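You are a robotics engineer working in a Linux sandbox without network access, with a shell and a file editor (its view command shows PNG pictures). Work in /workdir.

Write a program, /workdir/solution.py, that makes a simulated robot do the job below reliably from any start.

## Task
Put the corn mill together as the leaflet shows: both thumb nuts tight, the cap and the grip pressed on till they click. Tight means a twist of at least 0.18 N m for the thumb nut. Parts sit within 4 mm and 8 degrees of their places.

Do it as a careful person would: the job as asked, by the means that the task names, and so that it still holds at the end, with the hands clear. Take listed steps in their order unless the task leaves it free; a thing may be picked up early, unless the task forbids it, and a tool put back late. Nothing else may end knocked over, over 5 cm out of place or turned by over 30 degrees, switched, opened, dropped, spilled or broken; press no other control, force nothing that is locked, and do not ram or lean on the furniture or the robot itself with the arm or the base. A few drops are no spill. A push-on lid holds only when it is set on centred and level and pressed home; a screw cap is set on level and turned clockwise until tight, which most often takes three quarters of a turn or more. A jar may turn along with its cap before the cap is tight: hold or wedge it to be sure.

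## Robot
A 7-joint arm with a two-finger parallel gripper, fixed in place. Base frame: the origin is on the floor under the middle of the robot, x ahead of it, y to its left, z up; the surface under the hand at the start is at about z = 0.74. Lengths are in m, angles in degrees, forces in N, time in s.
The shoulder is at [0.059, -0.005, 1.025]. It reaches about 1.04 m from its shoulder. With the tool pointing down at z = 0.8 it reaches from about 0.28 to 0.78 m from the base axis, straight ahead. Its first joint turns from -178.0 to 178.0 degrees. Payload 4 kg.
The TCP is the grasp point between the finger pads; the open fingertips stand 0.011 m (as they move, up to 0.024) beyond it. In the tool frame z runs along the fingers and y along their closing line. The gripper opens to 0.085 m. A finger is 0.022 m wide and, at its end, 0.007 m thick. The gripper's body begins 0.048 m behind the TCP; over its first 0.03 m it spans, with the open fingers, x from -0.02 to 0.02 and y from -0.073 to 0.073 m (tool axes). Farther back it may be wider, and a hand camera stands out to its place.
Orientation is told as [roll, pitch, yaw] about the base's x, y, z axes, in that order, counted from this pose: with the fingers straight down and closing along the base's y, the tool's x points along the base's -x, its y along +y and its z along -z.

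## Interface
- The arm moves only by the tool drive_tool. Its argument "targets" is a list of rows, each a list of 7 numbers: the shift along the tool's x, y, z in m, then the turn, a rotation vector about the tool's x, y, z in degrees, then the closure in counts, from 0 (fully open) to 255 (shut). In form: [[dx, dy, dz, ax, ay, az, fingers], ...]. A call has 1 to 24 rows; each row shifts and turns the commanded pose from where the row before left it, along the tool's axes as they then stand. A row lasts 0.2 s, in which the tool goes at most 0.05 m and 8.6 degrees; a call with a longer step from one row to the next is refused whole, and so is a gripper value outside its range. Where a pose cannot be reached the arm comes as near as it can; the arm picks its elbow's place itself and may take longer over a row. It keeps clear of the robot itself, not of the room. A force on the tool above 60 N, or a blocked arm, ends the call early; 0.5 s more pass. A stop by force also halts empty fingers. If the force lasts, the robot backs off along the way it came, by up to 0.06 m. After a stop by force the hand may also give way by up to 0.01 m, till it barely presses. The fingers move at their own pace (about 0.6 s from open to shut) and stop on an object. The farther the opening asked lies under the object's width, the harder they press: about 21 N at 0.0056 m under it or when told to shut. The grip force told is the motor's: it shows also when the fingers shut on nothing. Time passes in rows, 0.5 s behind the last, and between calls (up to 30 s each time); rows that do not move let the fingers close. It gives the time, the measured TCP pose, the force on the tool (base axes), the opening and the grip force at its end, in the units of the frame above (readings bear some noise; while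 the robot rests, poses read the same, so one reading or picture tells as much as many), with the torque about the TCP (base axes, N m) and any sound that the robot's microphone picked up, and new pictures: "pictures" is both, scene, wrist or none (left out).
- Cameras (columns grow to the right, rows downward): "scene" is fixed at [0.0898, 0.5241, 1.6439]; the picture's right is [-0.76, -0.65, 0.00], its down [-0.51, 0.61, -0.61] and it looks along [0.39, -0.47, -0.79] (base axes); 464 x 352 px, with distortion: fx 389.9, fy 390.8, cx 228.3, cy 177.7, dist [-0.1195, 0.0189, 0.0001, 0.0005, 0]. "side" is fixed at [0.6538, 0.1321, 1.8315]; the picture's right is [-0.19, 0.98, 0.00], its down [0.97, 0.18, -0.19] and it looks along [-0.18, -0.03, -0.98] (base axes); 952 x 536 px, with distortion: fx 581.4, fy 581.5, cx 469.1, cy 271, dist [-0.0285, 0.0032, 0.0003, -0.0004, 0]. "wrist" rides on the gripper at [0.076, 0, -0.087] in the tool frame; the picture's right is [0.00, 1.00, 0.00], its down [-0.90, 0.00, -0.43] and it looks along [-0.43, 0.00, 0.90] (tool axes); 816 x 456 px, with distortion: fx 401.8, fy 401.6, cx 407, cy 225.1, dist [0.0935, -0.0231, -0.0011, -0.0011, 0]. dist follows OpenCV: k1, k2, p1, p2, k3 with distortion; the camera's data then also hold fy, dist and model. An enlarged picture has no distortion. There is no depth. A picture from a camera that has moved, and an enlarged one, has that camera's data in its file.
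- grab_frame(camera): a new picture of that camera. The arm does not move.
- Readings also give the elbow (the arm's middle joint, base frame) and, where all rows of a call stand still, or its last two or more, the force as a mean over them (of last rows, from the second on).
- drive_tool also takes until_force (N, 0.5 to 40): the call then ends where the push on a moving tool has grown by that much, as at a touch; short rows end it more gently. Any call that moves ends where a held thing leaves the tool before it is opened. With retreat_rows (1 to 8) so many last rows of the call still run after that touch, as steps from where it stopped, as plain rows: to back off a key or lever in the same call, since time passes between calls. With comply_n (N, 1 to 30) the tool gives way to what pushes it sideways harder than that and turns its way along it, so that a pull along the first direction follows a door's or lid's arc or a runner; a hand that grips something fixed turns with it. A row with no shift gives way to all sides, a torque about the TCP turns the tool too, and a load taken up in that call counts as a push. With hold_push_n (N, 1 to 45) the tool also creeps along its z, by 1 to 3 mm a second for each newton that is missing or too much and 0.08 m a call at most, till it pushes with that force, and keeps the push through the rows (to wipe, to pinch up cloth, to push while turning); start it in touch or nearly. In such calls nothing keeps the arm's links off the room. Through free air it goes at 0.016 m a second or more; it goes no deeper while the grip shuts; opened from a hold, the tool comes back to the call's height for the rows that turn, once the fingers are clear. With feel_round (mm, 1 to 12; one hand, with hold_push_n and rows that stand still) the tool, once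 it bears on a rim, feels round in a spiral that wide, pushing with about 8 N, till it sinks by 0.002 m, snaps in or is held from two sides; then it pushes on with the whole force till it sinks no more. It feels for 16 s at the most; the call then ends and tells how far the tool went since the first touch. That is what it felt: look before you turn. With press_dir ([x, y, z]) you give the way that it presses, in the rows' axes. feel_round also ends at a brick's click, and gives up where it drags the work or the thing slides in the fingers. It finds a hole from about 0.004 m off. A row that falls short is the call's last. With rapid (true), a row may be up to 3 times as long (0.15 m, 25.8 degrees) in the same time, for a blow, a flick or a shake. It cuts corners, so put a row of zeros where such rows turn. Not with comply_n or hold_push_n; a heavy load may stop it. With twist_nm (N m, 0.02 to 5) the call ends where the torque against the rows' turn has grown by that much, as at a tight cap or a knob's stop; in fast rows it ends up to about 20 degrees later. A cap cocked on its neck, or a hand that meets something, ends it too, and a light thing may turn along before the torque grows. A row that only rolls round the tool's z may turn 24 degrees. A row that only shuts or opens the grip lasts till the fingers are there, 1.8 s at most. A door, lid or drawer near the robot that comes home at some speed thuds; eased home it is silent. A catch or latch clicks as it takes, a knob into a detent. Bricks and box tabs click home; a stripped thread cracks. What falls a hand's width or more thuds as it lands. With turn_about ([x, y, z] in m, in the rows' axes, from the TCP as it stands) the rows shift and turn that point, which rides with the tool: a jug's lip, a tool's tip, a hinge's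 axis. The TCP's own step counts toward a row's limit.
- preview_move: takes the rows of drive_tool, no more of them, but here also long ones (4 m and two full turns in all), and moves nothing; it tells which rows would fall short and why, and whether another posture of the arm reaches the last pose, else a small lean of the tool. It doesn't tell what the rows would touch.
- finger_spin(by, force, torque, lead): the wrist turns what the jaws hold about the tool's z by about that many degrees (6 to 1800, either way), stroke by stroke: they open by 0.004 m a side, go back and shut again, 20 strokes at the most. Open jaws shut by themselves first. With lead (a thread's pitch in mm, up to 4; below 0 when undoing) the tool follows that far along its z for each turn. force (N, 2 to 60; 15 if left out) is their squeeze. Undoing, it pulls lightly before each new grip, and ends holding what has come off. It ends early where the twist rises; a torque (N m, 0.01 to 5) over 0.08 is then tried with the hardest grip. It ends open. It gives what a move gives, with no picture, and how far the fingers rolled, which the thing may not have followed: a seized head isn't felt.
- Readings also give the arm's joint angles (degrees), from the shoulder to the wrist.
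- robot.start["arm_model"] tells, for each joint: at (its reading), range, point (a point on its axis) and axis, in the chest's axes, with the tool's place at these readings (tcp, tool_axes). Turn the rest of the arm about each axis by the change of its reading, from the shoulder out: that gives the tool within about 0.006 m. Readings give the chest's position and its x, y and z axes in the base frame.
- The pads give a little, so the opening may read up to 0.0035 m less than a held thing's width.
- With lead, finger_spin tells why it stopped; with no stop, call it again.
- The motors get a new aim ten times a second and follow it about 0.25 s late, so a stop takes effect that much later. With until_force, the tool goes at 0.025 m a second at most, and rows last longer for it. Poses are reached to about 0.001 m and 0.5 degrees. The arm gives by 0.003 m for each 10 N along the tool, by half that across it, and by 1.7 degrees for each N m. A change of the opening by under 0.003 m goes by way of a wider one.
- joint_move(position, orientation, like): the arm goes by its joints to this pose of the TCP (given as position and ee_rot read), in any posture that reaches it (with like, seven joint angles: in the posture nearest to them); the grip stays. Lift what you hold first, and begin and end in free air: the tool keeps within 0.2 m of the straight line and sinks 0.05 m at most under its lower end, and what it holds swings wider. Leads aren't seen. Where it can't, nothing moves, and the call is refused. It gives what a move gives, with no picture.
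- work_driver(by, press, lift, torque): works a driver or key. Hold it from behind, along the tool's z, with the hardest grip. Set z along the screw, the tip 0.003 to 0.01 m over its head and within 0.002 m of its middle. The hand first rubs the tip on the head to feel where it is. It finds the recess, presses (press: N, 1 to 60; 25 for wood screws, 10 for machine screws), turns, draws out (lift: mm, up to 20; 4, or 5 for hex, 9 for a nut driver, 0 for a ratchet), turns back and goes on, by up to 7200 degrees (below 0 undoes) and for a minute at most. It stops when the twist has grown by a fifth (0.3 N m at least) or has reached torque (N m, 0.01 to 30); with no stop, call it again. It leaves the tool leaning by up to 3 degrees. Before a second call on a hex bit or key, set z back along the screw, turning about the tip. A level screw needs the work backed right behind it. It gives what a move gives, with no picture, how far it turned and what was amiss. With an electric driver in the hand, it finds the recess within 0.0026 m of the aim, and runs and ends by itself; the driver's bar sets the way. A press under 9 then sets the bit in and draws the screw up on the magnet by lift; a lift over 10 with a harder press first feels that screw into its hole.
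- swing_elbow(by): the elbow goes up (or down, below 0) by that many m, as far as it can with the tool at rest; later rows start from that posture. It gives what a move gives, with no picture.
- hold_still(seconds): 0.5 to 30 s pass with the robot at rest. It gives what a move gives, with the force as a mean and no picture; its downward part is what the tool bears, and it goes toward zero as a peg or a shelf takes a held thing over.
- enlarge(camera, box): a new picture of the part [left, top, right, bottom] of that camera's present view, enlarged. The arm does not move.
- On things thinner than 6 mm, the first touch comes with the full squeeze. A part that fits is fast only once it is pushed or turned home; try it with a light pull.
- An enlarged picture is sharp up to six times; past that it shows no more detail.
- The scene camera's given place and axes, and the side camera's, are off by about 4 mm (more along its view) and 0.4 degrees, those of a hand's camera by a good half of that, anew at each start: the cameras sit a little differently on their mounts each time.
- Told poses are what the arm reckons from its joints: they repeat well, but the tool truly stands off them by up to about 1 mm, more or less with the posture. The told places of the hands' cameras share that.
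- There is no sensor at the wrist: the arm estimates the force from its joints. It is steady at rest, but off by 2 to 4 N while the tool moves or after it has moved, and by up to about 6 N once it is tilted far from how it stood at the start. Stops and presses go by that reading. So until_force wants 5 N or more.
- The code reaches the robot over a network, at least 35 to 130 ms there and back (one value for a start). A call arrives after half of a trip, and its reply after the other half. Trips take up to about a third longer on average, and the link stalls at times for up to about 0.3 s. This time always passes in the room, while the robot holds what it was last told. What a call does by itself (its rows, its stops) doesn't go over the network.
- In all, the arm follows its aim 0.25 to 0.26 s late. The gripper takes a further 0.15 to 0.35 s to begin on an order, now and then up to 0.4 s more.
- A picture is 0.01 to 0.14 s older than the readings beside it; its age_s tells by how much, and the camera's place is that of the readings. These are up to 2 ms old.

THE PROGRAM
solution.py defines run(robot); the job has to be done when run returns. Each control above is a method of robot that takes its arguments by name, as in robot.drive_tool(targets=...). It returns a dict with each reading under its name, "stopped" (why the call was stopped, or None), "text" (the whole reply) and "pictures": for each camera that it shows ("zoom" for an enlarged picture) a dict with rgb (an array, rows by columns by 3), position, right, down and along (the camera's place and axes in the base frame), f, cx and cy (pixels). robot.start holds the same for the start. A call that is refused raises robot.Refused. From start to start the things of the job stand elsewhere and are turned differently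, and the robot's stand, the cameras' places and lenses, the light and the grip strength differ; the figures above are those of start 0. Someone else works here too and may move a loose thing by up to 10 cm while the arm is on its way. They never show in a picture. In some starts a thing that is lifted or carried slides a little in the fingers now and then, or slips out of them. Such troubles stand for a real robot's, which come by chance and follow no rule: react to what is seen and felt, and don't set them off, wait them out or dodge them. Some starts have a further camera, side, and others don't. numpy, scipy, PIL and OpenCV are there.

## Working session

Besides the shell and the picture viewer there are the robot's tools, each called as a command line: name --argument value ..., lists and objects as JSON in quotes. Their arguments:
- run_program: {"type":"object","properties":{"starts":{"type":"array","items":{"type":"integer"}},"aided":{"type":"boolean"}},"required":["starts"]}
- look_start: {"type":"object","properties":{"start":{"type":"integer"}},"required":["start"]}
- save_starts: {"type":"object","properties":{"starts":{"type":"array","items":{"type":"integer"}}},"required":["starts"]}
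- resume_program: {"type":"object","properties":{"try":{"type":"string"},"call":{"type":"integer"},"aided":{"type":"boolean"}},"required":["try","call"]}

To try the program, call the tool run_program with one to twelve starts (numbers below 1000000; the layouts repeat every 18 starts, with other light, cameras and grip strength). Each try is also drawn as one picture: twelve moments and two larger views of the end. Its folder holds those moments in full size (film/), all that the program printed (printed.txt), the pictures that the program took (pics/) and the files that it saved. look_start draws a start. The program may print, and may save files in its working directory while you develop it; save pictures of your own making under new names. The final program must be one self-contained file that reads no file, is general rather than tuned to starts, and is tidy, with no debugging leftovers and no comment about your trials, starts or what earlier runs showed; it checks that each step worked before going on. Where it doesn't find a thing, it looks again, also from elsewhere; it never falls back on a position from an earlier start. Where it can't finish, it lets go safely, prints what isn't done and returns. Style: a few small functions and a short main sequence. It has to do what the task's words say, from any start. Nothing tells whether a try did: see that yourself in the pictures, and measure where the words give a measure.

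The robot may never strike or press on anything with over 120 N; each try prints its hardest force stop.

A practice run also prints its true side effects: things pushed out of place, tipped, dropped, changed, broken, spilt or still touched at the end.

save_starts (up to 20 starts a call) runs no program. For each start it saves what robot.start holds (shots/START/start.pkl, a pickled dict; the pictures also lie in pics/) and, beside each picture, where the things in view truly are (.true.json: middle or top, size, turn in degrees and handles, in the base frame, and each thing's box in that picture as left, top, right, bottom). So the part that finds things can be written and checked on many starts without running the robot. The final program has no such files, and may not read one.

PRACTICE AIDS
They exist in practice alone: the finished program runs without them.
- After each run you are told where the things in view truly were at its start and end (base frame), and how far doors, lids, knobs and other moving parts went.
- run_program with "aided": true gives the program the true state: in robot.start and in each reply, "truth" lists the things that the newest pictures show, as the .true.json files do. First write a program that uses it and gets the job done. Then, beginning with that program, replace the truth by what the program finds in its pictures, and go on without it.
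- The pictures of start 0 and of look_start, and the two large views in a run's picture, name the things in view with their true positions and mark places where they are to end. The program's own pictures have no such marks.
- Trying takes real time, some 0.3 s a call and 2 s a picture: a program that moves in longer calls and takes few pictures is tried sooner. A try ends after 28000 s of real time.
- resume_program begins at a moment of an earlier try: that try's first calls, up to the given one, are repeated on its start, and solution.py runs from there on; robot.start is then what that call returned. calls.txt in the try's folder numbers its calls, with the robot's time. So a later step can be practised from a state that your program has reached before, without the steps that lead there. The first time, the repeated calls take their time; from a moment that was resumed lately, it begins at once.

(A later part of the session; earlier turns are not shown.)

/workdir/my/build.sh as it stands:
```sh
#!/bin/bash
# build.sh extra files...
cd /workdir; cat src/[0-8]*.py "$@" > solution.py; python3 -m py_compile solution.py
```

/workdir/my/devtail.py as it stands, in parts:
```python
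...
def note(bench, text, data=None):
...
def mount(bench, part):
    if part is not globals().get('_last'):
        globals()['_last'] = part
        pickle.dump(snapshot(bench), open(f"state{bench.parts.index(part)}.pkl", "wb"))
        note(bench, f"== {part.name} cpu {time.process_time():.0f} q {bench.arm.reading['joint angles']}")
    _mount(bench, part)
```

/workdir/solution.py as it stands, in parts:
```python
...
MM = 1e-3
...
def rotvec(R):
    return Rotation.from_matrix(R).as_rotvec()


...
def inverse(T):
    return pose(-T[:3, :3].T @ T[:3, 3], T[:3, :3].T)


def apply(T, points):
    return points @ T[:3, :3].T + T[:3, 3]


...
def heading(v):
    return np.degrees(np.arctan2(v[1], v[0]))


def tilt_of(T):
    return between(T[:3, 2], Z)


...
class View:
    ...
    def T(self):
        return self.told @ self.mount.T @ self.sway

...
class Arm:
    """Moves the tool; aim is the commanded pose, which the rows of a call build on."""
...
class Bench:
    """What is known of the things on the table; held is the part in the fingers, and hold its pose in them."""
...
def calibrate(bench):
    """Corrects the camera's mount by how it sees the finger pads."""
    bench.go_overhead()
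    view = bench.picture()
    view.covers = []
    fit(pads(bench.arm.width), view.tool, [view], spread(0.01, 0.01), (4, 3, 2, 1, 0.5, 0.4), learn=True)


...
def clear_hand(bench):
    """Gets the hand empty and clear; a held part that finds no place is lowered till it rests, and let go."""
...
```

View /workdir/my/m.png

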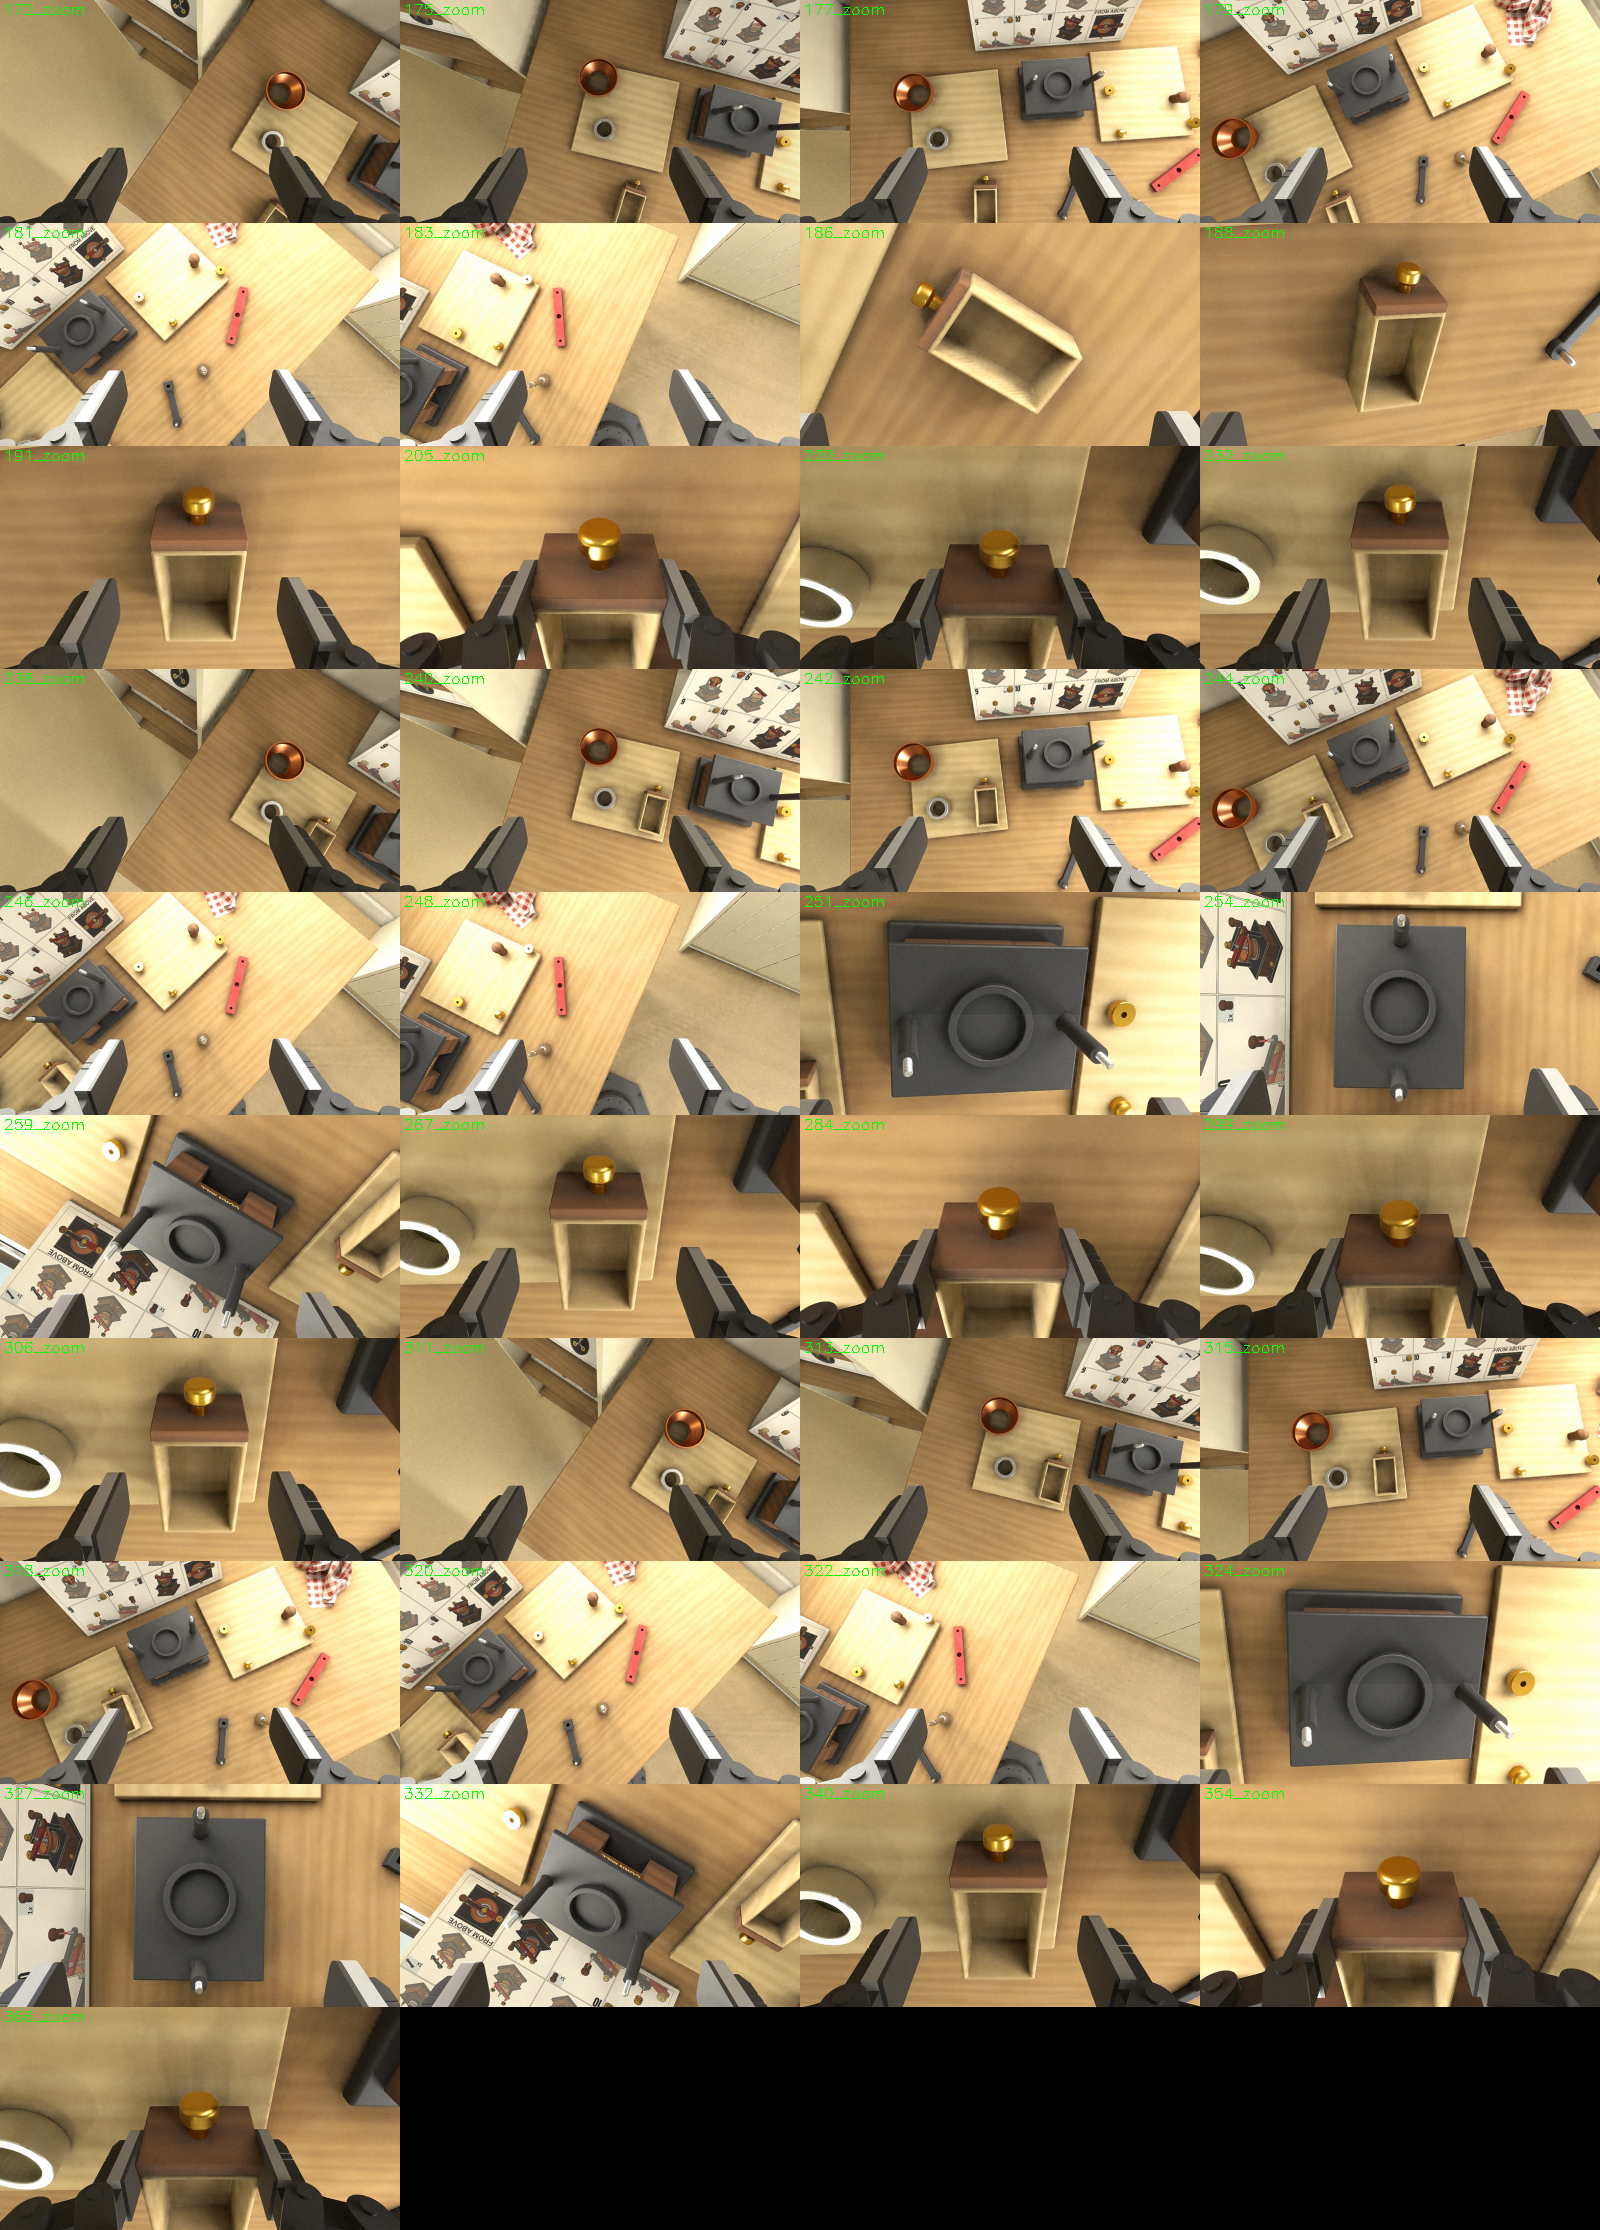

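```bash
cd /workdir; cat src/20_parts.py | sed -n 1,140p; cat src/50_bench.py
```

```text
# ---------------------------------------------------------------- the mill's parts and the hand

TABLE = 0.74
POST, CRANK_ARM = 68, 95  # From the mill's axis to a post, and to the crank's pin (mm).

BODY = Shape([Box(-84.3, 84.3, -74.3, 74.3, 0, 12), Box(-81.7, 81.7, -65.7, 65.7, 74.3, 82),
              Box(-70, -30, -60, 60, 12, 74.3), Box(30, 70, -60, 60, 12, 74.3), Box(-30, 30, -60, 60, 56, 74.3),
              Box(-30, 30, 48, 60, 12, 56), tube(29, 35.9, 82, 92),
              *(rod(7, 82, 152.4, x=x) for x in (-POST, POST)), *(rod(3, 152.4, 171, x=x) for x in (-POST, POST))],
             gap=2.5)
DRAWER = Shape([Box(-27.8, -24.2, -33, 61, 0, 40), Box(24.2, 27.8, -33, 61, 0, 40), Box(-24.2, 24.2, 57.4, 61, 0, 40),
                Box(-24.2, 24.2, -33, -29.4, 0, 40), Box(-24.2, 24.2, -29.4, 57.4, 0, 4),
                Box(-27.8, 27.8, -41, -33, 0, 40),
                Lathe([(0, 0), (4, 0), (4, 9), (8.5, 10.3), (8.5, 19.3), (0, 19.3)], y=-41, z=20.5, R=turn(X, 90))],
               gap=2)
RING = Shape([tube(19.6, 28, 0, 25.5)])
SPINDLE = Shape([Lathe([(0, 0), (17.5, 0), (17.5, 2.7), (6, 28.2), (6, 99), (0, 99)]),
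                 Box(-3.8, 3.8, -3.8, 3.8, 99, 115), rod(2.5, 115, 125.6)], gap=1.2)
HOPPER = Shape([Lathe([(29.3, 0), (32.3, 0), (32.3, 16.4), (50.4, 38.5), (50.4, 52), (47.1, 52), (47.1, 40),
                       (29.3, 17.5)])], gap=2)
BAR = Shape([Box(-82, 82, -12, 12, 0, 10)], [hole(r, x, z, side) for r, x in ((6.5, 0), (3.6, POST), (3.6, -POST))
                                             for z, side in ((10, 1), (0, -1))])
NUT = Shape([Lathe([(3.3, 0), (8, 0), (8, 4.8), (13.6, 4.8), (13.6, 14.4), (13.1, 15.5), (3.3, 15.5)])], gap=1)
CRANK = Shape([Box(-12, 12, -12, -4.2, 0, 14), Box(-12, 12, 4.2, 12, 0, 14), Box(-12, -4.2, -4.2, 4.2, 0, 14),
               Box(4.2, 12, -4.2, 4.2, 0, 14), Box(12, 90, -6.6, 6.6, 0, 10), rod(11.6, 0, 10, x=CRANK_ARM),
               rod(3.5, 10, 30, x=CRANK_ARM)])
CAP = Shape([Lathe([(2.8, 0), (10.8, 0), (10.8, 13), (9.3, 16), (4.5, 18.6), (0, 19), (0, 12), (2.8, 12)])], gap=1)
GRIP = Shape([Lathe([(4, 0), (11.9, 0), (11.9, 23.5), (15, 27.5), (15, 35.7), (12.6, 39.2), (6, 41.7), (0, 42), (0, 22),
                     (4, 22)])], gap=1)
BOARD = Shape([Box(-125, 125, -125, 125, 0, 12)], gap=4)
LEAFLET = Shape([Box(-210, 210, 0, 4, 3, 303)], gap=5)

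# The spindle's tip, the room that the finished mill takes over its body, and a mark for a spot on the table.
PIN = Shape([rod(2.5, 117, 126.4)], gap=0.5)
TOWER = Shape([rod(51, 92, 144), Box(-82, 82, -14, 14, 152, 178), Box(-12, 107, -12, 12, 178, 218)])
PILLAR = Shape([rod(1, 0, 150)])

# The hand camera's place in the tool frame, and the widest opening of the fingers (mm).
CAMERA = pose(np.array([75.6, 0, -87.6]) * MM, turn(Y, -25.49) @ turn(Z, 90))
OPEN = 85.2


def fingertip(width):
    """How far (mm) the fingertips stand beyond the TCP at this opening (mm)."""
    return np.sqrt(57 ** 2 - ((width - 11) / 2) ** 2) - 32.9


def pads(width):
    """The finger pads at this opening (mm), as the hand camera sees them."""
    tip, inner = fingertip(width), width / 2
    sides = [sorted([s * inner, s * (inner + 6.75)]) for s in (-1, 1)]
    return Shape([Box(-11, 11, *y, tip - 37.5, tip - 2.5) for y in sides],
                 [seam([11, y, tip - 37.5], [11, y, tip - 2.5], X) for y in (inner + 1.6, -inner - 1.6)], gap=1)


@functools.cache
def hand(width):
    """The gripper at this opening (mm), with the wrist and the camera."""
    tip, inner = fingertip(width), width / 2
    joint, heel = np.array([inner + 7.2, tip - 44.2]), np.array([inner + 25.1, tip - 50.7])
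    knuckle = np.radians(-6.8 + 45.8 * (1 - width / OPEN))
    elbow = np.array([30.6 + 31.7 * np.cos(knuckle), -83.8 + 31.7 * np.sin(knuckle)])
    links = [((12.7, -77.3), joint, 6, 19.5), (joint, heel, 6.5, 9), (heel, elbow, 6.5, 13.5),
             (elbow, (30.6, -83.8), 6.5, 13.5)]
    solids = [Box(-20, 20, -38, 38, -100, -62), rod(43, -145, -82), rod(48, -340, -145),
              Box(-60, 0, -19, 19, -135, -85), Box(40, 104, -25, 25, -135, -76), Box(0, 92, -55, 55, -215, -150)]
    for s in (-1, 1):
        solids += [Box(-11, 11, *sorted([s * inner, s * (inner + 7)]), tip - 37.5, tip),
                   Box(-7.5, 7.5, *sorted([s * (inner + 7), s * (inner + 13.5)]), tip - 44, tip - 7)]
        solids += [Link(np.multiply(a, (s, 1)), np.multiply(b, (s, 1)), r, half) for a, b, r, half in links]
    return Shape(solids)


class Grasp:
    """T is where the tool stands in a part's frame when it holds it, and take where it stands before it shuts."""

    def __init__(self, T, width, lean, cost, take=None):
        self.T, self.width, self.lean, self.cost, self.take = T, width, lean, cost, T if take is None else take

    @functools.cache
    def misses(self, shape, spare):
        """Whether the hand is clear of the shape while it is open by spare mm a side."""
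        opened = hand(min(round(self.width + 2 * spare), 85))
        return bool(opened.gap_to(apply(inverse(self.take), shape.cloud), MM) >= MM)


def grasps(width, low, high, spot=(0, 0), flat=0, wanted=12, cost=0.0, both=False, tips=None):
    """Grasps that close along the part's y on a face from height low to high, flat mm to each side of spot."""
    face = np.array([(x, z) for x in np.linspace(-flat, flat, 5) for z in np.linspace(low, high, 25)])
    found = []
    for lean, side, tip in itertools.product((0, 12, -12, 24, -24, 35, -35, 45, -45, 60, -60, 75, -75, 90, -90),
                                             (0, 4, -4, 7, -7), tips or np.arange(low - 2, high - 2, 2.0)):
        R = turn(Y, lean) @ DOWN
        end = np.array([0, 0, tip]) + side * R[:, 0] + 5 * (abs(lean) > 60) * R[:, 2]
        across, back = ((face - end[::2]) @ R[::2, k] for k in (0, 2))
        touching = face[(np.abs(across) < 10.5) & (back < -0.5) & (back > -35)]
        length = np.ptp(touching[:, 1]) if len(touching) else 0
        if length >= 0.38 * wanted and (side * lean > 0 or not side or abs(lean) >= 45):
            T = pose((end + [*spot, 0] - fingertip(width) * R[:, 2]) * MM, R)
            price = cost + 3 * max(0, 1 - length / wanted) + (lean / 50) ** 2 + abs(side) / 12 + 0.01 * (high - tip)
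            found += [Grasp(T @ pose(R=turn(Z, a)), width, lean, price) for a in ((0, 180) if both else (0,))]
    return found


def turned(found, R, about=(0, 0, 0), lean=None):
    """The same grasps, turned about a point (mm) of the part; lean then tells from which side they come."""
    pivot = pose(np.array(about) * MM)
    return [Grasp(pivot @ pose(R=R) @ inverse(pivot) @ g.T, g.width, lean or g.lean, g.cost) for g in found]


def all_round(found, about):
    """The grasps, and the same from below."""
    return found + turned(found, turn(Y, 180), about, 180)


def askew(found, spot):
    """The grasps that lean far, begun at a slant about the spot: the part swings in line as the fingers shut."""
    pivot = pose(np.r_[spot, 0] * MM)
    return [Grasp(g.T, g.width, g.lean, g.cost + 2, pivot @ pose(R=turn(Z, a)) @ inverse(pivot) @ g.T)
            for g in found if abs(g.lean) in (35, 45) for a in (-14, 14)]


def pinches(shape, at):
    """Makeshift grasps of a shape as it lies, tried at random: wherever the pads would close on it squarely."""
    luck, found, floor = np.random.default_rng(), [], apply(at, shape.hull)[:, 2].min()
    for spot in apply(at, luck.choice(shape.cloud, 2500)):
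        R = turn(Z, luck.uniform(0, 360)) @ turn(Y, luck.uniform(-55, 55)) @ DOWN
        tip = spot + luck.uniform(3, 12) * MM * R[:, 2]
        T = inverse(at) @ pose([*tip[:2], max(tip[2], floor + (3 + 11 * abs(R[2, 0])) * MM)], R)
        local = apply(inverse(T), shape.cloud) / MM
        reached = local[(np.abs(local - [0, 0, -18]) < [9, 60, 16]).all(1)]
        if len(reached) > 10:
            ends = [reached[side > side.max() - 0.6] for side in (-reached[:, 1], reached[:, 1])]
            square = min(shape.distance(apply(T, (end + 3 * way) * MM)).max() for end, way in zip(ends, (-Y, Y)))
            a, b = ends[0].mean(0), ends[1].mean(0)
            if square > 2.75 * MM and 3 < (width := b[1] - a[1]) < 72:
                cost = 6 + between(b - a, Y) / 12 + np.linalg.norm((a + b) / 2 - local.mean(0)) / 25
                found.append(Grasp(T @ pose(np.array([0, (a[1] + b[1]) / 2, -fingertip(width)]) * MM), width, 0, cost))
    return sorted(found, key=lambda g: g.cost)

# ---------------------------------------------------------------- the bench: what stands where, and ways round it

HOVER = 0.02
Plan = collections.namedtuple("Plan", "cost grasp start spare goal")
Bump = collections.namedtuple("Bump", "T reach cost")


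def slant_cost(tools, roll=90):
    """What it costs to have the tool slant in these poses; its closing line may be roll degrees off level."""
    tilt = np.degrees(np.arccos(np.clip(-tools[..., 2, 2], -1, 1)))
    allowed = (tilt < 62) & (np.abs(tools[..., 2, 1]) <= np.sin(np.radians(roll)))
    return np.where(allowed, (tilt / 40) ** 2 + (tilt / 55) ** 4, np.inf)


class Bench:
    """What is known of the things on the table; held is the part in the fingers, and hold its pose in them."""

    def __init__(self, robot):
        self.robot, self.arm, self.mount, self.lens = robot, Arm(robot), Mount(), robot.start["pictures"]["wrist"]
        self.mill, self.parts = Thing("mill", BODY, "grey", 180), mill_parts()
        self.leaflet, self.boards = Thing("leaflet", LEAFLET, "grey"), [Thing("board", BOARD, "wood", 90) for _ in "ab"]
        self.leaflet.rests, self.napkin = tipped(X, -30), Thing("napkin", None, "red")
        self.tower = Thing("tower", TOWER, "grey")
        self.scenery, self.footing = [self.leaflet, self.napkin, self.tower, *self.boards], []
        self.held, self.hold, self.grasp, self.refused, self.bumps = None, None, None, [], []

    def loose(self):
        return [part for part in self.parts if not part.mounted]

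    def shift_mill(self, T):
        for part in self.parts:
            if part.mounted:
                part.T = T @ inverse(self.mill.T) @ part.T
        self.mill.T = T

    def standing(self, *without):
        return [t for t in [self.mill, *self.parts, *self.scenery]
                if t.T is not None and t is not self.held and t not in without]

    def others(self, *without):
        return [(t.shape, t.T) for t in self.standing(*without)]

    def gap(self, shape, T, limit, without=(), table=True):
        """How near (m) a posed shape comes to the table and the things on it, up to the limit."""
        back = inverse(T)
        gap = min(limit, apply(T, shape.hull)[:, 2].min() - TABLE) if table else limit
        things = self.standing(*without)
        reach = shape.distance(apply(back, np.array([t.middle for t in things]))) if things else []
        for thing, distance in zip(things, reach):
            if distance < thing.shape.radius + gap:
                gap = thing.shape.gap_to(apply(inverse(thing.T) @ T, shape.cloud), gap) if thing in self.scenery \
                    else shape.gap_to(apply(back @ thing.T, thing.shape.cloud), gap)
        return gap

    def passes(self, path, margin, floor=TABLE):
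        """Whether the hand and its load keep the margin from everything, and stay over the floor level."""
        widths = {round(self.arm.width)} | (set() if self.held else {round(self.arm.opening)})
        bodies = [(hand(w), np.eye(4)) for w in widths] + ([(self.held.shape, self.hold)] if self.held else [])
        return all(self.arm.strain(T) < 1.35 and apply(T @ offset, shape.hull)[:, 2].min() > floor
                   and self.gap(shape, T @ offset, margin) >= margin for T in path for shape, offset in bodies)

    def raised(self, T, level):
        """The pose lifted toward a level as far as the joints allow, and drawn in as far as the reach asks."""
        arm, inward = self.arm, unit((self.arm.shoulder - T[:3, 3]) * [1, 1, 0])
        for height in np.linspace(max(level - T[2, 3], 0), 0, 9):
            lifted = shifted(T, height * Z)
            while arm.joints(lifted)[1] > arm.upper + arm.fore - 0.012:
                lifted = shifted(lifted, 0.005 * inward)
            if arm.strain(lifted) < 1.2:
                break
        return lifted

    def routes(self, start, end):
        """Lists of poses in the air to sweep through, the lowest and most direct first."""
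        def drawn_in(T, level):
            yaw = heading(swing(T[:3, 2], -Z) @ T[:3, 1]) - 90
            spot = self.arm.shoulder * [1, 1, 0] + 0.45 * unit((T[:3, 3] - self.arm.shoulder) * [1, 1, 0])
            return pose(spot + level * Z, turn(Z, yaw) @ DOWN)

        for detour in (False, True):
            for level in np.arange(min(start[2, 3], end[2, 3]), 1.25, 0.025):
                a, b = self.raised(start, level), self.raised(end, level)
                yield [a, drawn_in(a, level), drawn_in(b, level), b] if detour else [a, b]

    def way_to(self, T):
        """The stops of the best free route to a pose."""
        start = self.arm.aim
        for margin, floor in ((0.02, 0.035 if self.held else 0.1), (0.006, 0.02)):
            for stops in self.routes(start, T):
                slanted = [p for a, b in ((stops[0], start), (stops[-1], T)) for p in line(a, b, 0.02)[:-1]
                           if np.linalg.norm((a - b)[:2, 3]) > 0.012]
                swept = self.arm.sweep(stops, 0.025, 10)
                if self.passes(swept, margin, TABLE + floor) and self.passes(slanted, 3 * MM):
                    return stops
        self.bumps.append(Bump(T, 0.13, 5))
        raise Trouble("no free way for the hand")

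    def cross(self, T, opening=None):
        """Goes to a pose in free air, over whatever stands between; the fingers take a new opening on the way."""
        arm, start, before = self.arm, self.arm.aim, self.arm.opening
        arm.opening = after = before if opening is None else opening
        far = np.linalg.norm(T[:3, 3] - start[:3, 3]) > 0.1 or angle_of(inverse(start) @ T) > 20
        if not far and self.passes(line(start, T, 0.01, 4)[:-1], 3 * MM):
            return arm.move(T)
        stops = self.way_to(T)
        arm.lift_elbow()
        path = line(start, stops[0], 0.04)
        if after != before:
            arm.opening = before
            arm.follow(path)
            arm.opening, path = after, []
        path += [stops[0]] + arm.sweep(stops, *((0.04, 8) if self.held else (0.09, 18))) + [stops[-1]]
        arm.follow(path + line(stops[-1], T, 0.04), **({} if self.held else {"rapid": True}))
        arm.lift_elbow()

    def go_overhead(self, azimuth=35, distance=0.49, height=1.3):
        """Lifts the hand and takes its camera over the table, in the arm's usual posture."""
        arm, R = self.arm, turn(Z, azimuth) @ turn(Y, -7) @ turn(Z, 90) @ DOWN
        T = pose(arm.shoulder * [1, 1, 0] + turn(Z, azimuth) @ [distance, 0, height], R) @ inverse(CAMERA)
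        if arm.aim[2, 3] < 1.1:
            arm.move(self.raised(arm.aim, 1.12))
        if arm.opening < OPEN and not self.held:
            arm.fingers(OPEN)
        if not (arm.aim[2, 3] > 1.0 and arm.unwind(T)):
            with contextlib.suppress(Trouble):
                self.cross(T)
            if not arm.unwind(T):
                arm.unroll()
                self.cross(T)

    def travel(self, T, opening=None):
        """Goes to a pose in free air; an arm that has wound itself up on the way unwinds overhead and comes again."""
        arm = self.arm
        self.cross(T, opening)
        if not arm.is_at(T) or arm.twisted() and not self.held:
            note(self, f"TWISTED in travel {arm.is_at(T)} {arm.reading['joint angles']} {((arm.pose - T)[:3, 3] / MM).round()}")
            opening = arm.opening
            self.go_overhead(heading(T[:3, 3] - arm.shoulder))
            self.cross(T, opening)
        if not arm.is_at(T):
            self.bumps.append(Bump(T, 0.13, 5))
            raise Trouble("the hand falls short of its goal")

    def picture(self, points=None, margin=0.01):
        """A new picture from the hand, enlarged on the points."""
        box = [0, 0, *self.lens["rgb"].shape[1::-1]]
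        if points is not None:
            local = apply(inverse(self.arm.pose @ CAMERA), points)
            pixels = local[:, :2] / local[:, 2:] * self.lens["f"] + [self.lens["cx"], self.lens["cy"]]
            rim = margin * self.lens["f"] / local[:, 2].min()
            size = np.array(box[2:])
            low, high = np.clip(pixels.min(0) - rim, 0, size), np.clip(pixels.max(0) + rim, 0, size)
            half = size / 2 * np.clip(((high - low) / size).max(), 0.2, 1)
            middle = np.clip((low + high) / 2, half, size - half)
            box = [int(v) for v in (*(middle - half), *(middle + half))]
        view = View(self.robot.enlarge(camera="wrist", box=box)["pictures"]["zoom"], self.mount)
        view.tool = pose(self.arm.pose[:3, 3], view.told[:3, :3] @ CAMERA[:3, :3].T)
        view.told = view.tool @ CAMERA
        view.covers = [(hand(round(self.arm.width)), view.tool)]
        return view

    # ------------------------------------------------------------ choosing grasps

    def pose_cost(self, T):
        """The cost of a tool pose by its slant and the arm's strain; endless if out of reach."""
        strain = self.arm.strain(T) if slant_cost(T) < np.inf else 1
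        return 1.5 * strain ** 2 + slant_cost(T) if strain < 1 else np.inf

    def bump_cost(self, T):
        """The cost of a pose near one that the hand has failed to reach or to grasp at."""
        return sum(b.cost for b in self.bumps
                   if np.linalg.norm(T[:3, 3] - b.T[:3, 3]) < b.reach and angle_of(inverse(T) @ b.T) < 25)

    def room_cost(self, thing, T, width, ways, spare):
        """The cost of the hand's nearness to things while it holds at T, and opens by spare mm a side."""
        wide, gap = min(round(width + 2 * spare), 85), 6 * MM
        for shape, at in [(hand(wide), T), (hand(round(width)), T)] + [(hand(wide), shifted(T, w)) for w in ways]:
            gap = self.gap(shape, at, gap, [thing], table=False)
            low = apply(at, shape.hull)[:, 2].min() - TABLE
            if min(gap, low) < 1.2 * MM:
                return np.inf
        return 2 * (1 - gap / (6 * MM)) ** 2

    def best(self, thing, width, tools, ways, spares, bound):
        """The cheapest of the tool poses at which to hold a thing: (cost, its index, spare)."""
        choice, costs = (bound, None, None), slant_cost(tools, thing.roll)
        for i in np.flatnonzero(costs < bound):
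            costs[i] = self.pose_cost(tools[i]) + self.bump_cost(tools[i])
        for i, (spare, extra) in itertools.product(np.argsort(costs), spares):
            if costs[i] + extra < choice[0]:
                path = ways(tools[i])
                if all(self.arm.strain(shifted(tools[i], w)) < 1 for w in path):
                    cost = costs[i] + extra + self.room_cost(thing, tools[i], width, path, spare)
                    choice = min(choice, (cost, i, spare), key=lambda c: c[0])
        return choice

    def best_place(self, thing, grasp, goals, entry, bound=np.inf):
        """The cheapest of the goals for a thing held by this grasp: (cost, goal or None)."""
        def ways(T):
            return [-s * T[:3, 2] for s in (0.015, 0.04)] + [(entry + HOVER * Z) * s for s in (0.15, 0.3, 0.6, 1)]

        cost, index, _ = self.best(thing, grasp.width, np.reshape(goals, (-1, 4, 4)) @ grasp.T, ways, [(2.5, 0)], bound)
        return cost, None if index is None else goals[index]

    def plan(self, thing, goals, entry=0 * Z, lean=180, bound=14, makeshift=False):
        """The cheapest way to take a thing to one of the goals, or None."""
        def ways(T):
            return [-s * T[:3, 2] for s in (0.012, 0.03, 0.06)] + [0.02 * Z] + [0.05 * Z] * makeshift

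        choice, goals = None, np.reshape(goals, (-1, 4, 4))
        starts = np.array([thing.T] if makeshift else thing.alike(thing.T))
        for grasp in pinches(thing.shape, thing.T) if makeshift else thing.grasps:
            spent = grasp.cost + slant_cost(goals @ grasp.T, thing.roll).min(initial=np.inf)
            if spent < bound and abs(grasp.lean) <= lean and grasp.misses(thing.shape, 3.5):
                spares = [(7, 0)] * grasp.misses(thing.shape, 7) + [(3.5, 0.6)]
                taking, index, spare = self.best(thing, grasp.width, starts @ grasp.take, ways, spares, bound - spent)
                if index is not None:
                    putting, goal = self.best_place(thing, grasp, goals, entry, bound - grasp.cost - taking)
                    if goal is not None:
                        bound = grasp.cost + taking + putting
                        choice = Plan(bound, grasp, starts[index], spare, goal)
        return choice
```

```bash
cd /workdir; grep -h -A8 "pick drawer" runs/028_start*/log.txt | grep -E "pick drawer| hold| in |pushed|TROUBLE" | cut -c1-150 | head -80; cat src/30_fit.py
```

```text
[187] pick drawer cost 0.2 lean 0 seen 0.70/0.60 [-0.2  0.1  0.3]
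[205]  hold 0.57 0.57 w 55.9 [-1.2  0.5  0.6] [ 0.2 -0.2  0.2]
[216]  in [-0.3 -0.2 -1.5]
[232]  pushed -0.8
[264]  hold 0.84 0.84 w 55.9 [-0.4 -0.  -0.5] [ 0.1 -0.5  0. ]
[250] pick drawer cost 0.2 lean 0 seen 0.67/0.64 [-0.1  0.2 -0.1]
[276]  hold 0.62 0.62 w 55.9 [ 0.5 -0.  -0.7] [ 0.1 -1.2 -0.2]
[288]  in [-0.6 -0.4 -0.1]
[305]  pushed -0.6
[333]  hold 0.80 0.80 w 55.6 [-0.3 -0.  -0.5] [ 0.1 -0.5  0. ]
[267] pick drawer cost 0.2 lean 0 seen 0.65/0.57 [ 0.3  0.3 -0.3]
[287]  hold 0.64 0.64 w 56.0 [-0.4  0.2  0.3] [ 0.1 -1.  -0. ]
[299]  in [ 0.2  0.8 -0.1]
[314]  pushed -0.3
[346]  hold 0.89 0.89 w 54.7 [-0.2  0.1  0.1] [ 0.1 -0.7  0. ]
[205] pick drawer cost 2.9 lean 0 seen 0.71/0.66 [-0.6  0.2 -0.4]
[220]  hold 0.71 0.71 w 55.9 [ 0.7  0.3 -0.1] [-0.  -0.8 -0. ]
[240] pick drawer cost 0.2 lean 0 seen 0.74/0.66 [-1.  -1.5 -0.3]
[254] TROUBLE the arm was stopped: stopped in row 8: the held thing left the tool; the commanded pose is now the measured one
[296] pick drawer cost 0.2 lean 0 seen 0.65/0.63 [0.5 0.  0.3]
[315]  hold 0.57 0.57 w 55.9 [-1.3  0.3  0.6] [ 0.1 -0.2  0.2]
[326]  in [ 0.  -0.2 -0.4]
[340]  pushed -0.3
[374]  hold 0.86 0.86 w 55.5 [-0.7 -0.   0.9] [-0.  -0.4  0. ]
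[228] pick drawer cost 0.2 lean 0 seen 0.58/0.68 [ 0.3 -0.2  0.3]
[241] TROUBLE the arm was stopped: stopped in row 7: the held thing left the tool; the commanded pose is now the measured one
[280] pick drawer cost 0.2 lean 0 seen 0.58/0.66 [-0.  -0.   0.4]
[292] TROUBLE the arm was stopped: stopped in row 9: the held thing left the tool; the commanded pose is now the measured one
[334] pick drawer cost 0.2 lean 0 seen 0.57/0.64 [-0.3 -0.5  0.2]
[351]  hold 0.57 0.57 w 56.0 [2.3 0.1 0.7] [ 0.1 -4.   0.5]
[362]  in [-0.3  0.4  0.3]
[382]  pushed -0.2
[409]  hold 0.87 0.87 w 55.6 [-0.   0.2 -0.6] [ 0.  -0.6 -0. ]
[226] pick drawer cost 0.3 lean 0 seen 0.61/0.57 [0.2 0.2 0.4]
[243]  hold 0.59 0.59 w 56.0 [-0.5  0.3 -0.1] [ 0.2 -0.   0.1]
[256]  in [-1.  -0.8 -0.7]
[271]  pushed -0.8
[306]  hold 0.91 0.91 w 56.0 [ 0.2  0.  -0.9] [ 0.  -0.2  0. ]
[180] pick drawer cost 0.2 lean 0 seen 0.66/0.71 [-0.3  0.3 -0.4]
[195]  hold 0.58 0.58 w 55.9 [-0.3  0.  -1.1] [-0.   0.2 -0.1]
[215]  in [ 0.8 -0.7 -0.7]
[230]  pushed -0.4
[252]  hold 0.83 0.83 w 54.7 [-0.  -0.  -0.2] [ 0.  -0.3 -0. ]
[192] pick drawer cost 0.3 lean 0 seen 0.55/0.60 [-0.7 -0.5 -0.5]
[212]  hold 0.68 0.68 w 55.9 [ 0.9 -0.1 -1.2] [-0.2 -1.4  0.4]
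[223]  in [-0.3  0.4 -0. ]
[238]  pushed 0.0
[266]  hold 0.84 0.84 w 55.5 [-0.2 -0.  -0.4] [ 0.1 -0.5  0. ]
[251] pick drawer cost 0.7 lean 0 seen 0.71/0.65 [ 0.9  0.1 -0.2]
[273]  hold 0.53 0.66 w 56.8 [ 0.2  0.1 -1.9] [ 0.5 -0.8 -1.9]
[300]  in [ 48.6 -57.4   4.9]
[303] TROUBLE the drawer does not go into its opening
[312]  hold 0.56 0.59 w 56.8 [-0.7 -0.  -0.1] [-0.2  2.3  0.2]
[385] TROUBLE in recovery: the drawer found no level place
[395]  hold 0.61 0.61 w 56.4 [-0.7 -0.2  0.3] [-0.3  2.   0.4]
[471] pick drawer cost 0.2 lean 0 seen 0.64/0.65 [-0.6 -0.1 -0.8]
[487]  hold 0.61 0.61 w 56.4 [-0.2  0.1 -0. ] [-0.  -0.6 -0.2]
[497]  in [0.4 0.3 0.1]
[512]  pushed 0.1
[543]  hold 0.80 0.80 w 54.0 [ 0.  -0.1  0.2] [-0.  -0.1 -0. ]
[329] pick drawer cost 0.2 lean 0 seen 0.66/0.57 [-1.1  0.8 -0.5]
[344] TROUBLE the arm was stopped: stopped in row 7: the held thing left the tool; the commanded pose is now the measured one
[384] pick drawer cost 0.2 lean 0 seen 0.61/0.50 [-0.2 -0.2  0.3]
[405]  hold 0.61 0.61 w 55.9 [-0.9  0.2  0.9] [ 0.1 -0.8 -0.3]
[417]  in [-0.2 -1.   0.2]
[432]  pushed -0.4
[466]  hold 0.81 0.81 w 55.7 [-0.2 -0.1 -0.4] [ 0.1 -0.3 -0. ]
[248] pick drawer cost 0.2 lean 0 seen 0.60/0.53 [-0.4 -0.1  0.2]
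[268]  hold 0.55 0.59 w 56.0 [0.1 0.2 0.8] [-0.   0.1 -0.1]
[287]  in [-0.6  0.5 -0.4]
[302]  pushed -0.7
[331]  hold 0.85 0.85 w 55.6 [-0.5 -0.1  0. ] [-0.2 -0.4 -0. ]
[238] pick drawer cost 0.2 lean 0 seen 0.59/0.54 [-0.1 -0.2  0.2]
[253]  hold 0.57 0.57 w 55.9 [-1.3  0.3  0.5] [ 0.1 -0.6 -0.1]
[264]  in [1.  0.7 0.2]
[280]  pushed -0.5
[317]  hold 0.89 0.89 w 55.9 [0.4 0.  0.5] [ 0.  -0.5 -0. ]
# ---------------------------------------------------------------- fitting shapes to pictures

class Mount:
    """The correction of the hand camera's told pose, and how well it is known."""

    def __init__(self):
        self.T, self.stiff = np.eye(4), np.diag(1 / spread(2.5, 0.3) ** 2)


class View:
    """An undistorted picture with its camera; covers are the posed shapes that may hide things in it."""

    def __init__(self, picture, mount, covers=()):
        right, down, along = (np.array(picture[k], float) for k in ("right", "down", "along"))
        R = Rotation.from_matrix(np.stack([right, down, along], 1)).as_matrix()
        self.told, self.mount, self.covers = pose(picture["position"], R), mount, list(covers)
        self.rgb, self.f, self.centre = picture["rgb"], picture["f"], np.array([picture["cx"], picture["cy"]])
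        self.size, self.slopes, self.sway = np.array(self.rgb.shape[1::-1]), {}, np.eye(4)

    @property
    def T(self):
        return self.told @ self.mount.T @ self.sway

    def project(self, points):
        local = apply(inverse(self.T), points)
        depth = np.maximum(local[..., 2], 1e-3)
        return local[..., :2] / depth[..., None] * self.f + self.centre, depth

    def shows(self, points, others=(), margin=3):
        pixels, _ = self.project(points)
        seen = ((pixels > margin) & (pixels < self.size - 1 - margin)).all(1)
        for shape, T in [*self.covers, *others]:
            back, index = inverse(T), np.flatnonzero(seen)
            seen[index] = ~shape.hides(apply(back, points[index]), apply(back, self.T[:3, 3]))
        return seen

    def gradients(self, blur):
        """The colour's slopes along columns and rows, in 1/8000 per width of the blur."""
        if blur not in self.slopes:
            soft = cv2.GaussianBlur(np.log(self.rgb.astype(np.float32) + 25), (0, 0), blur)
            self.slopes[blur] = [cv2.Sobel(soft, -1, *d, scale=1000 * np.hypot(blur, 0.9)).astype(np.int16)
                                 for d in ((1, 0), (0, 1))]
        return self.slopes[blur]


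def sample(image, pixels):
    """The image's values between its pixels."""
    flat = pixels.reshape(-1, 2).astype(np.float32)
    padded = np.resize(flat, (len(flat) // 512 + 1, 512, 2))
    values = cv2.remap(image, padded, None, cv2.INTER_LINEAR, borderMode=cv2.BORDER_REPLICATE)
    return values.reshape(-1, *image.shape[2:])[:len(flat)].reshape(pixels.shape[:-1] + image.shape[2:])


def edge_strength(view, pixels, normal, blur, faint=0.03):
    """The colour's slope along the normals, and from 0 to 1 how clearly an edge runs across them."""
    gx, gy = (sample(g, pixels) / np.float32(8000) for g in view.gradients(blur))
    nx, ny = normal[..., :1], normal[..., 1:]
    across, along = np.linalg.norm(gx * nx + gy * ny, axis=-1), np.linalg.norm(gy * nx - gx * ny, axis=-1)
    clean = np.maximum(across - 1.5 * along, 0)
    return across, clean ** 2 / (clean ** 2 + faint ** 2)


def projected_edges(view, rows, T):
    """The pixels, normals, depths and weights of edge rows in a picture."""
    pixels, depth = view.project(apply(T, rows[:, :3]))
    step = view.project(apply(T, rows[:, :3] + rows[:, 3:6] * MM))[0] - pixels
    weight = rows[:, 13] / MM * np.minimum(np.linalg.norm(step, axis=1) * depth / view.f / MM, 1)
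    return pixels, unit(step[:, ::-1] * [1, -1]), depth, weight


class Matches:
    """The picture's edges that lie across from each visible edge sample of a posed shape."""

    def __init__(self, view, shape, T, reach, others=()):
        rows = shape.outline(apply(inverse(T), view.T[:3, 3]))
        whole = projected_edges(view, rows, T)[3].sum()
        self.view, self.rows = view, rows[view.shows(apply(T, rows[:, :3]), others)]
        self.pixels, self.normal, _, self.weight = projected_edges(view, self.rows, T)
        self.share = self.weight.sum() / max(whole, 1e-9)
        self.scale = view.project(apply(T, shape.middle))[1] / view.f
        span = max(2.5 * reach / self.scale, 3)
        blur = 0.8 * 2 ** int(np.clip(np.log2(span / 7), 0, 2))
        steps = np.arange(-int(span / blur) - 1, int(span / blur) + 2) * blur
        normal = self.normal[:, None]
        raw, good = edge_strength(view, self.pixels[:, None] + steps[:, None] * normal, normal, blur)
        a, b, c = raw[:, :-2], raw[:, 1:-1], raw[:, 2:]
        self.strength = good[:, 1:-1] * ((b > a) & (b >= c)) * (b / (raw.max(1, keepdims=True) + 1e-6)) ** 0.3
        self.offset = steps[1:-1] + blur * np.clip((c - a) / np.maximum(4 * b - 2 * a - 2 * c, 1e-6), -0.5, 0.5)

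    def pull(self, T, width):
        """For each sample: how far (m) its edge lies off, and how sure that is."""
        moved = ((self.view.project(apply(T, self.rows[:, :3]))[0] - self.pixels) * self.normal).sum(1)
        off = (self.offset - moved[:, None]) * self.scale
        chance = self.strength * np.exp(-0.5 * (off / max(width, 0.8 * self.scale)) ** 2)
        total = chance.sum(1)
        return (chance * off).sum(1) / (total + 1e-9), total / (total + 0.15), chance.max(1, initial=0)

    def directions(self, T):
        """World points, and the unit moves of them that shift the samples across their edges."""
        points = apply(T, self.rows[:, :3])
        local = apply(inverse(self.view.T), points)
        across = np.c_[self.normal, -(self.normal * local[:, :2]).sum(1) / local[:, 2]]
        return points, (across * (self.view.f * self.scale / local[:, 2:])) @ self.view.T[:3, :3].T


def spread(shift, degrees):
    """The expected error of a pose, from shifts in mm and turns in degrees."""
    return np.r_[np.broadcast_to(shift, 3) * MM, np.radians(np.broadcast_to(degrees, 3))]


def nudge(x):
    return pose(x[:3], cv2.Rodrigues(x[3:])[0])


def fit(shape, start, views, loose, reaches=(3, 1.5, 0.7, 0.4), others=(), axes=np.eye(3), learn=False, pivot=None):
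    """Moves a shape from the start pose till its edges lie on those of the pictures.

    loose is the expected error of the start pose along and about the axes, at the pivot or else the middle; with
    learn, the camera's mount is corrected too. Returns the pose and the share of edges that match."""
    pivot = shape.middle if pivot is None else pivot
    frame, mount, mounted = pose(apply(start, pivot), axes), views[0].mount, views[0].mount.T
    sway = spread(0.25, 0.02) if len(views) > 1 else spread(1e-4, 1e-5)
    stiff = np.diag(1 / np.r_[loose, spread(1e-4, 1e-5), np.tile(sway, len(views))] ** 2)
    if learn:
        stiff[6:12, 6:12] = mount.stiff
    T, x = start, np.zeros(len(stiff))
    for reach in np.array(reaches) * MM:
        found = [Matches(view, shape, T, reach, others) for view in views]
        for width in reach * np.array([1.0, 1.0, 0.8, 0.7, 0.6]):
            H, g = stiff.copy(), -stiff @ x
            for i, m in enumerate(found):
                off, sure, _ = m.pull(T, width)
                (points, across), eye = m.directions(T), m.view.T
                camera = -np.c_[across @ eye[:3, :3], np.cross(points - eye[:3, 3], across) @ eye[:3, :3]]
                J = np.c_[across @ axes, np.cross(points - apply(T, pivot), across) @ axes, camera, camera]
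                w = m.weight * sure / (12 * max(width, 0.8 * m.scale) ** 2)
                index = np.r_[:12, 12 + 6 * i:18 + 6 * i]
                H[np.ix_(index, index)] += J.T @ (J * w[:, None])
                g[index] += J.T @ (w * off)
            x = x + 1.3 * np.linalg.solve(H, g)
            T = frame @ nudge(x[:6]) @ inverse(frame) @ start
            mount.T = mounted @ nudge(x[6:12] * learn)
            for i, view in enumerate(views):
                view.sway = nudge(x[12 + 6 * i:18 + 6 * i])
    if learn:
        mount.stiff = np.linalg.inv(np.linalg.inv(H)[6:12, 6:12] + np.diag(spread(0.1, 0.03) ** 2))
    matched = sum(m.weight @ m.pull(T, 0.5 * MM)[2] for m in found) / max(sum(m.weight.sum() for m in found), 1e-9)
    for view in views:
        view.sway = np.eye(4)
    return T, matched * min(1, max(m.share for m in found) / 0.2)
```

```bash
cd /workdir; cat > /tmp/t.py <<'EOF'


# ---- drawer-only harness
_drive = Arm.drive
WATCH = [None]


def drive(self, path, **options):
    r = _drive(self, path, **options)
    b = WATCH[0]
    if b is not None and b.held is b.parts[0] and WATCH[1]:
        off = inverse(b.mill.T @ b.held.home) @ self.pose @ b.hold
        end = apply(off, np.array([0, 0.061, 0])) / MM
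        f = np.array(self.reading["force"]) @ b.mill.T[:3, :3]
        tq = np.array(self.reading["wrist_torque"]) @ b.mill.T[:3, :3]
        note(b, f"   drv {r} end {end.round(1)} rot {np.degrees(rotvec(off[:3, :3])).round(1)} f {f.round(1)} tq {tq.round(2)} w {self.width:.1f}")
        if r:
            p = b.robot.enlarge(camera="wrist", box=[0, 0, 816, 456])
    return r


Arm.drive = drive
_insist = insist_on_grasp


def insist_on_grasp(bench, goal, entry):
    _insist(bench, goal, entry)
    WATCH[:] = [bench, True]
    note(bench, f" mill {(bench.mill.T[:3, 3] / MM).round(1)} yaw {heading(bench.mill.T[:3, 0]):.2f} tilt {tilt_of(bench.mill.T):.2f} slip {((bench.grasp.T @ bench.hold)[:3, 3] / MM).round(1)} {np.degrees(rotvec((bench.grasp.T @ bench.hold)[:3, :3])).round(1)}")


def run(robot):
    bench = Bench(robot)
    calibrate(bench)
    for _ in range(4):
        try:
            mount(bench, bench.parts[0])
            print("ok", end="; ")
            break
        except Exception as trouble:
            WATCH[:] = [bench, False]
            note(bench, f"TROUBLE {trouble}")
            print(trouble, end="; ")
            clear_hand(bench)
EOF
my/build.sh my/devtail.py /tmp/t.py
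```

```text
(no output)
```

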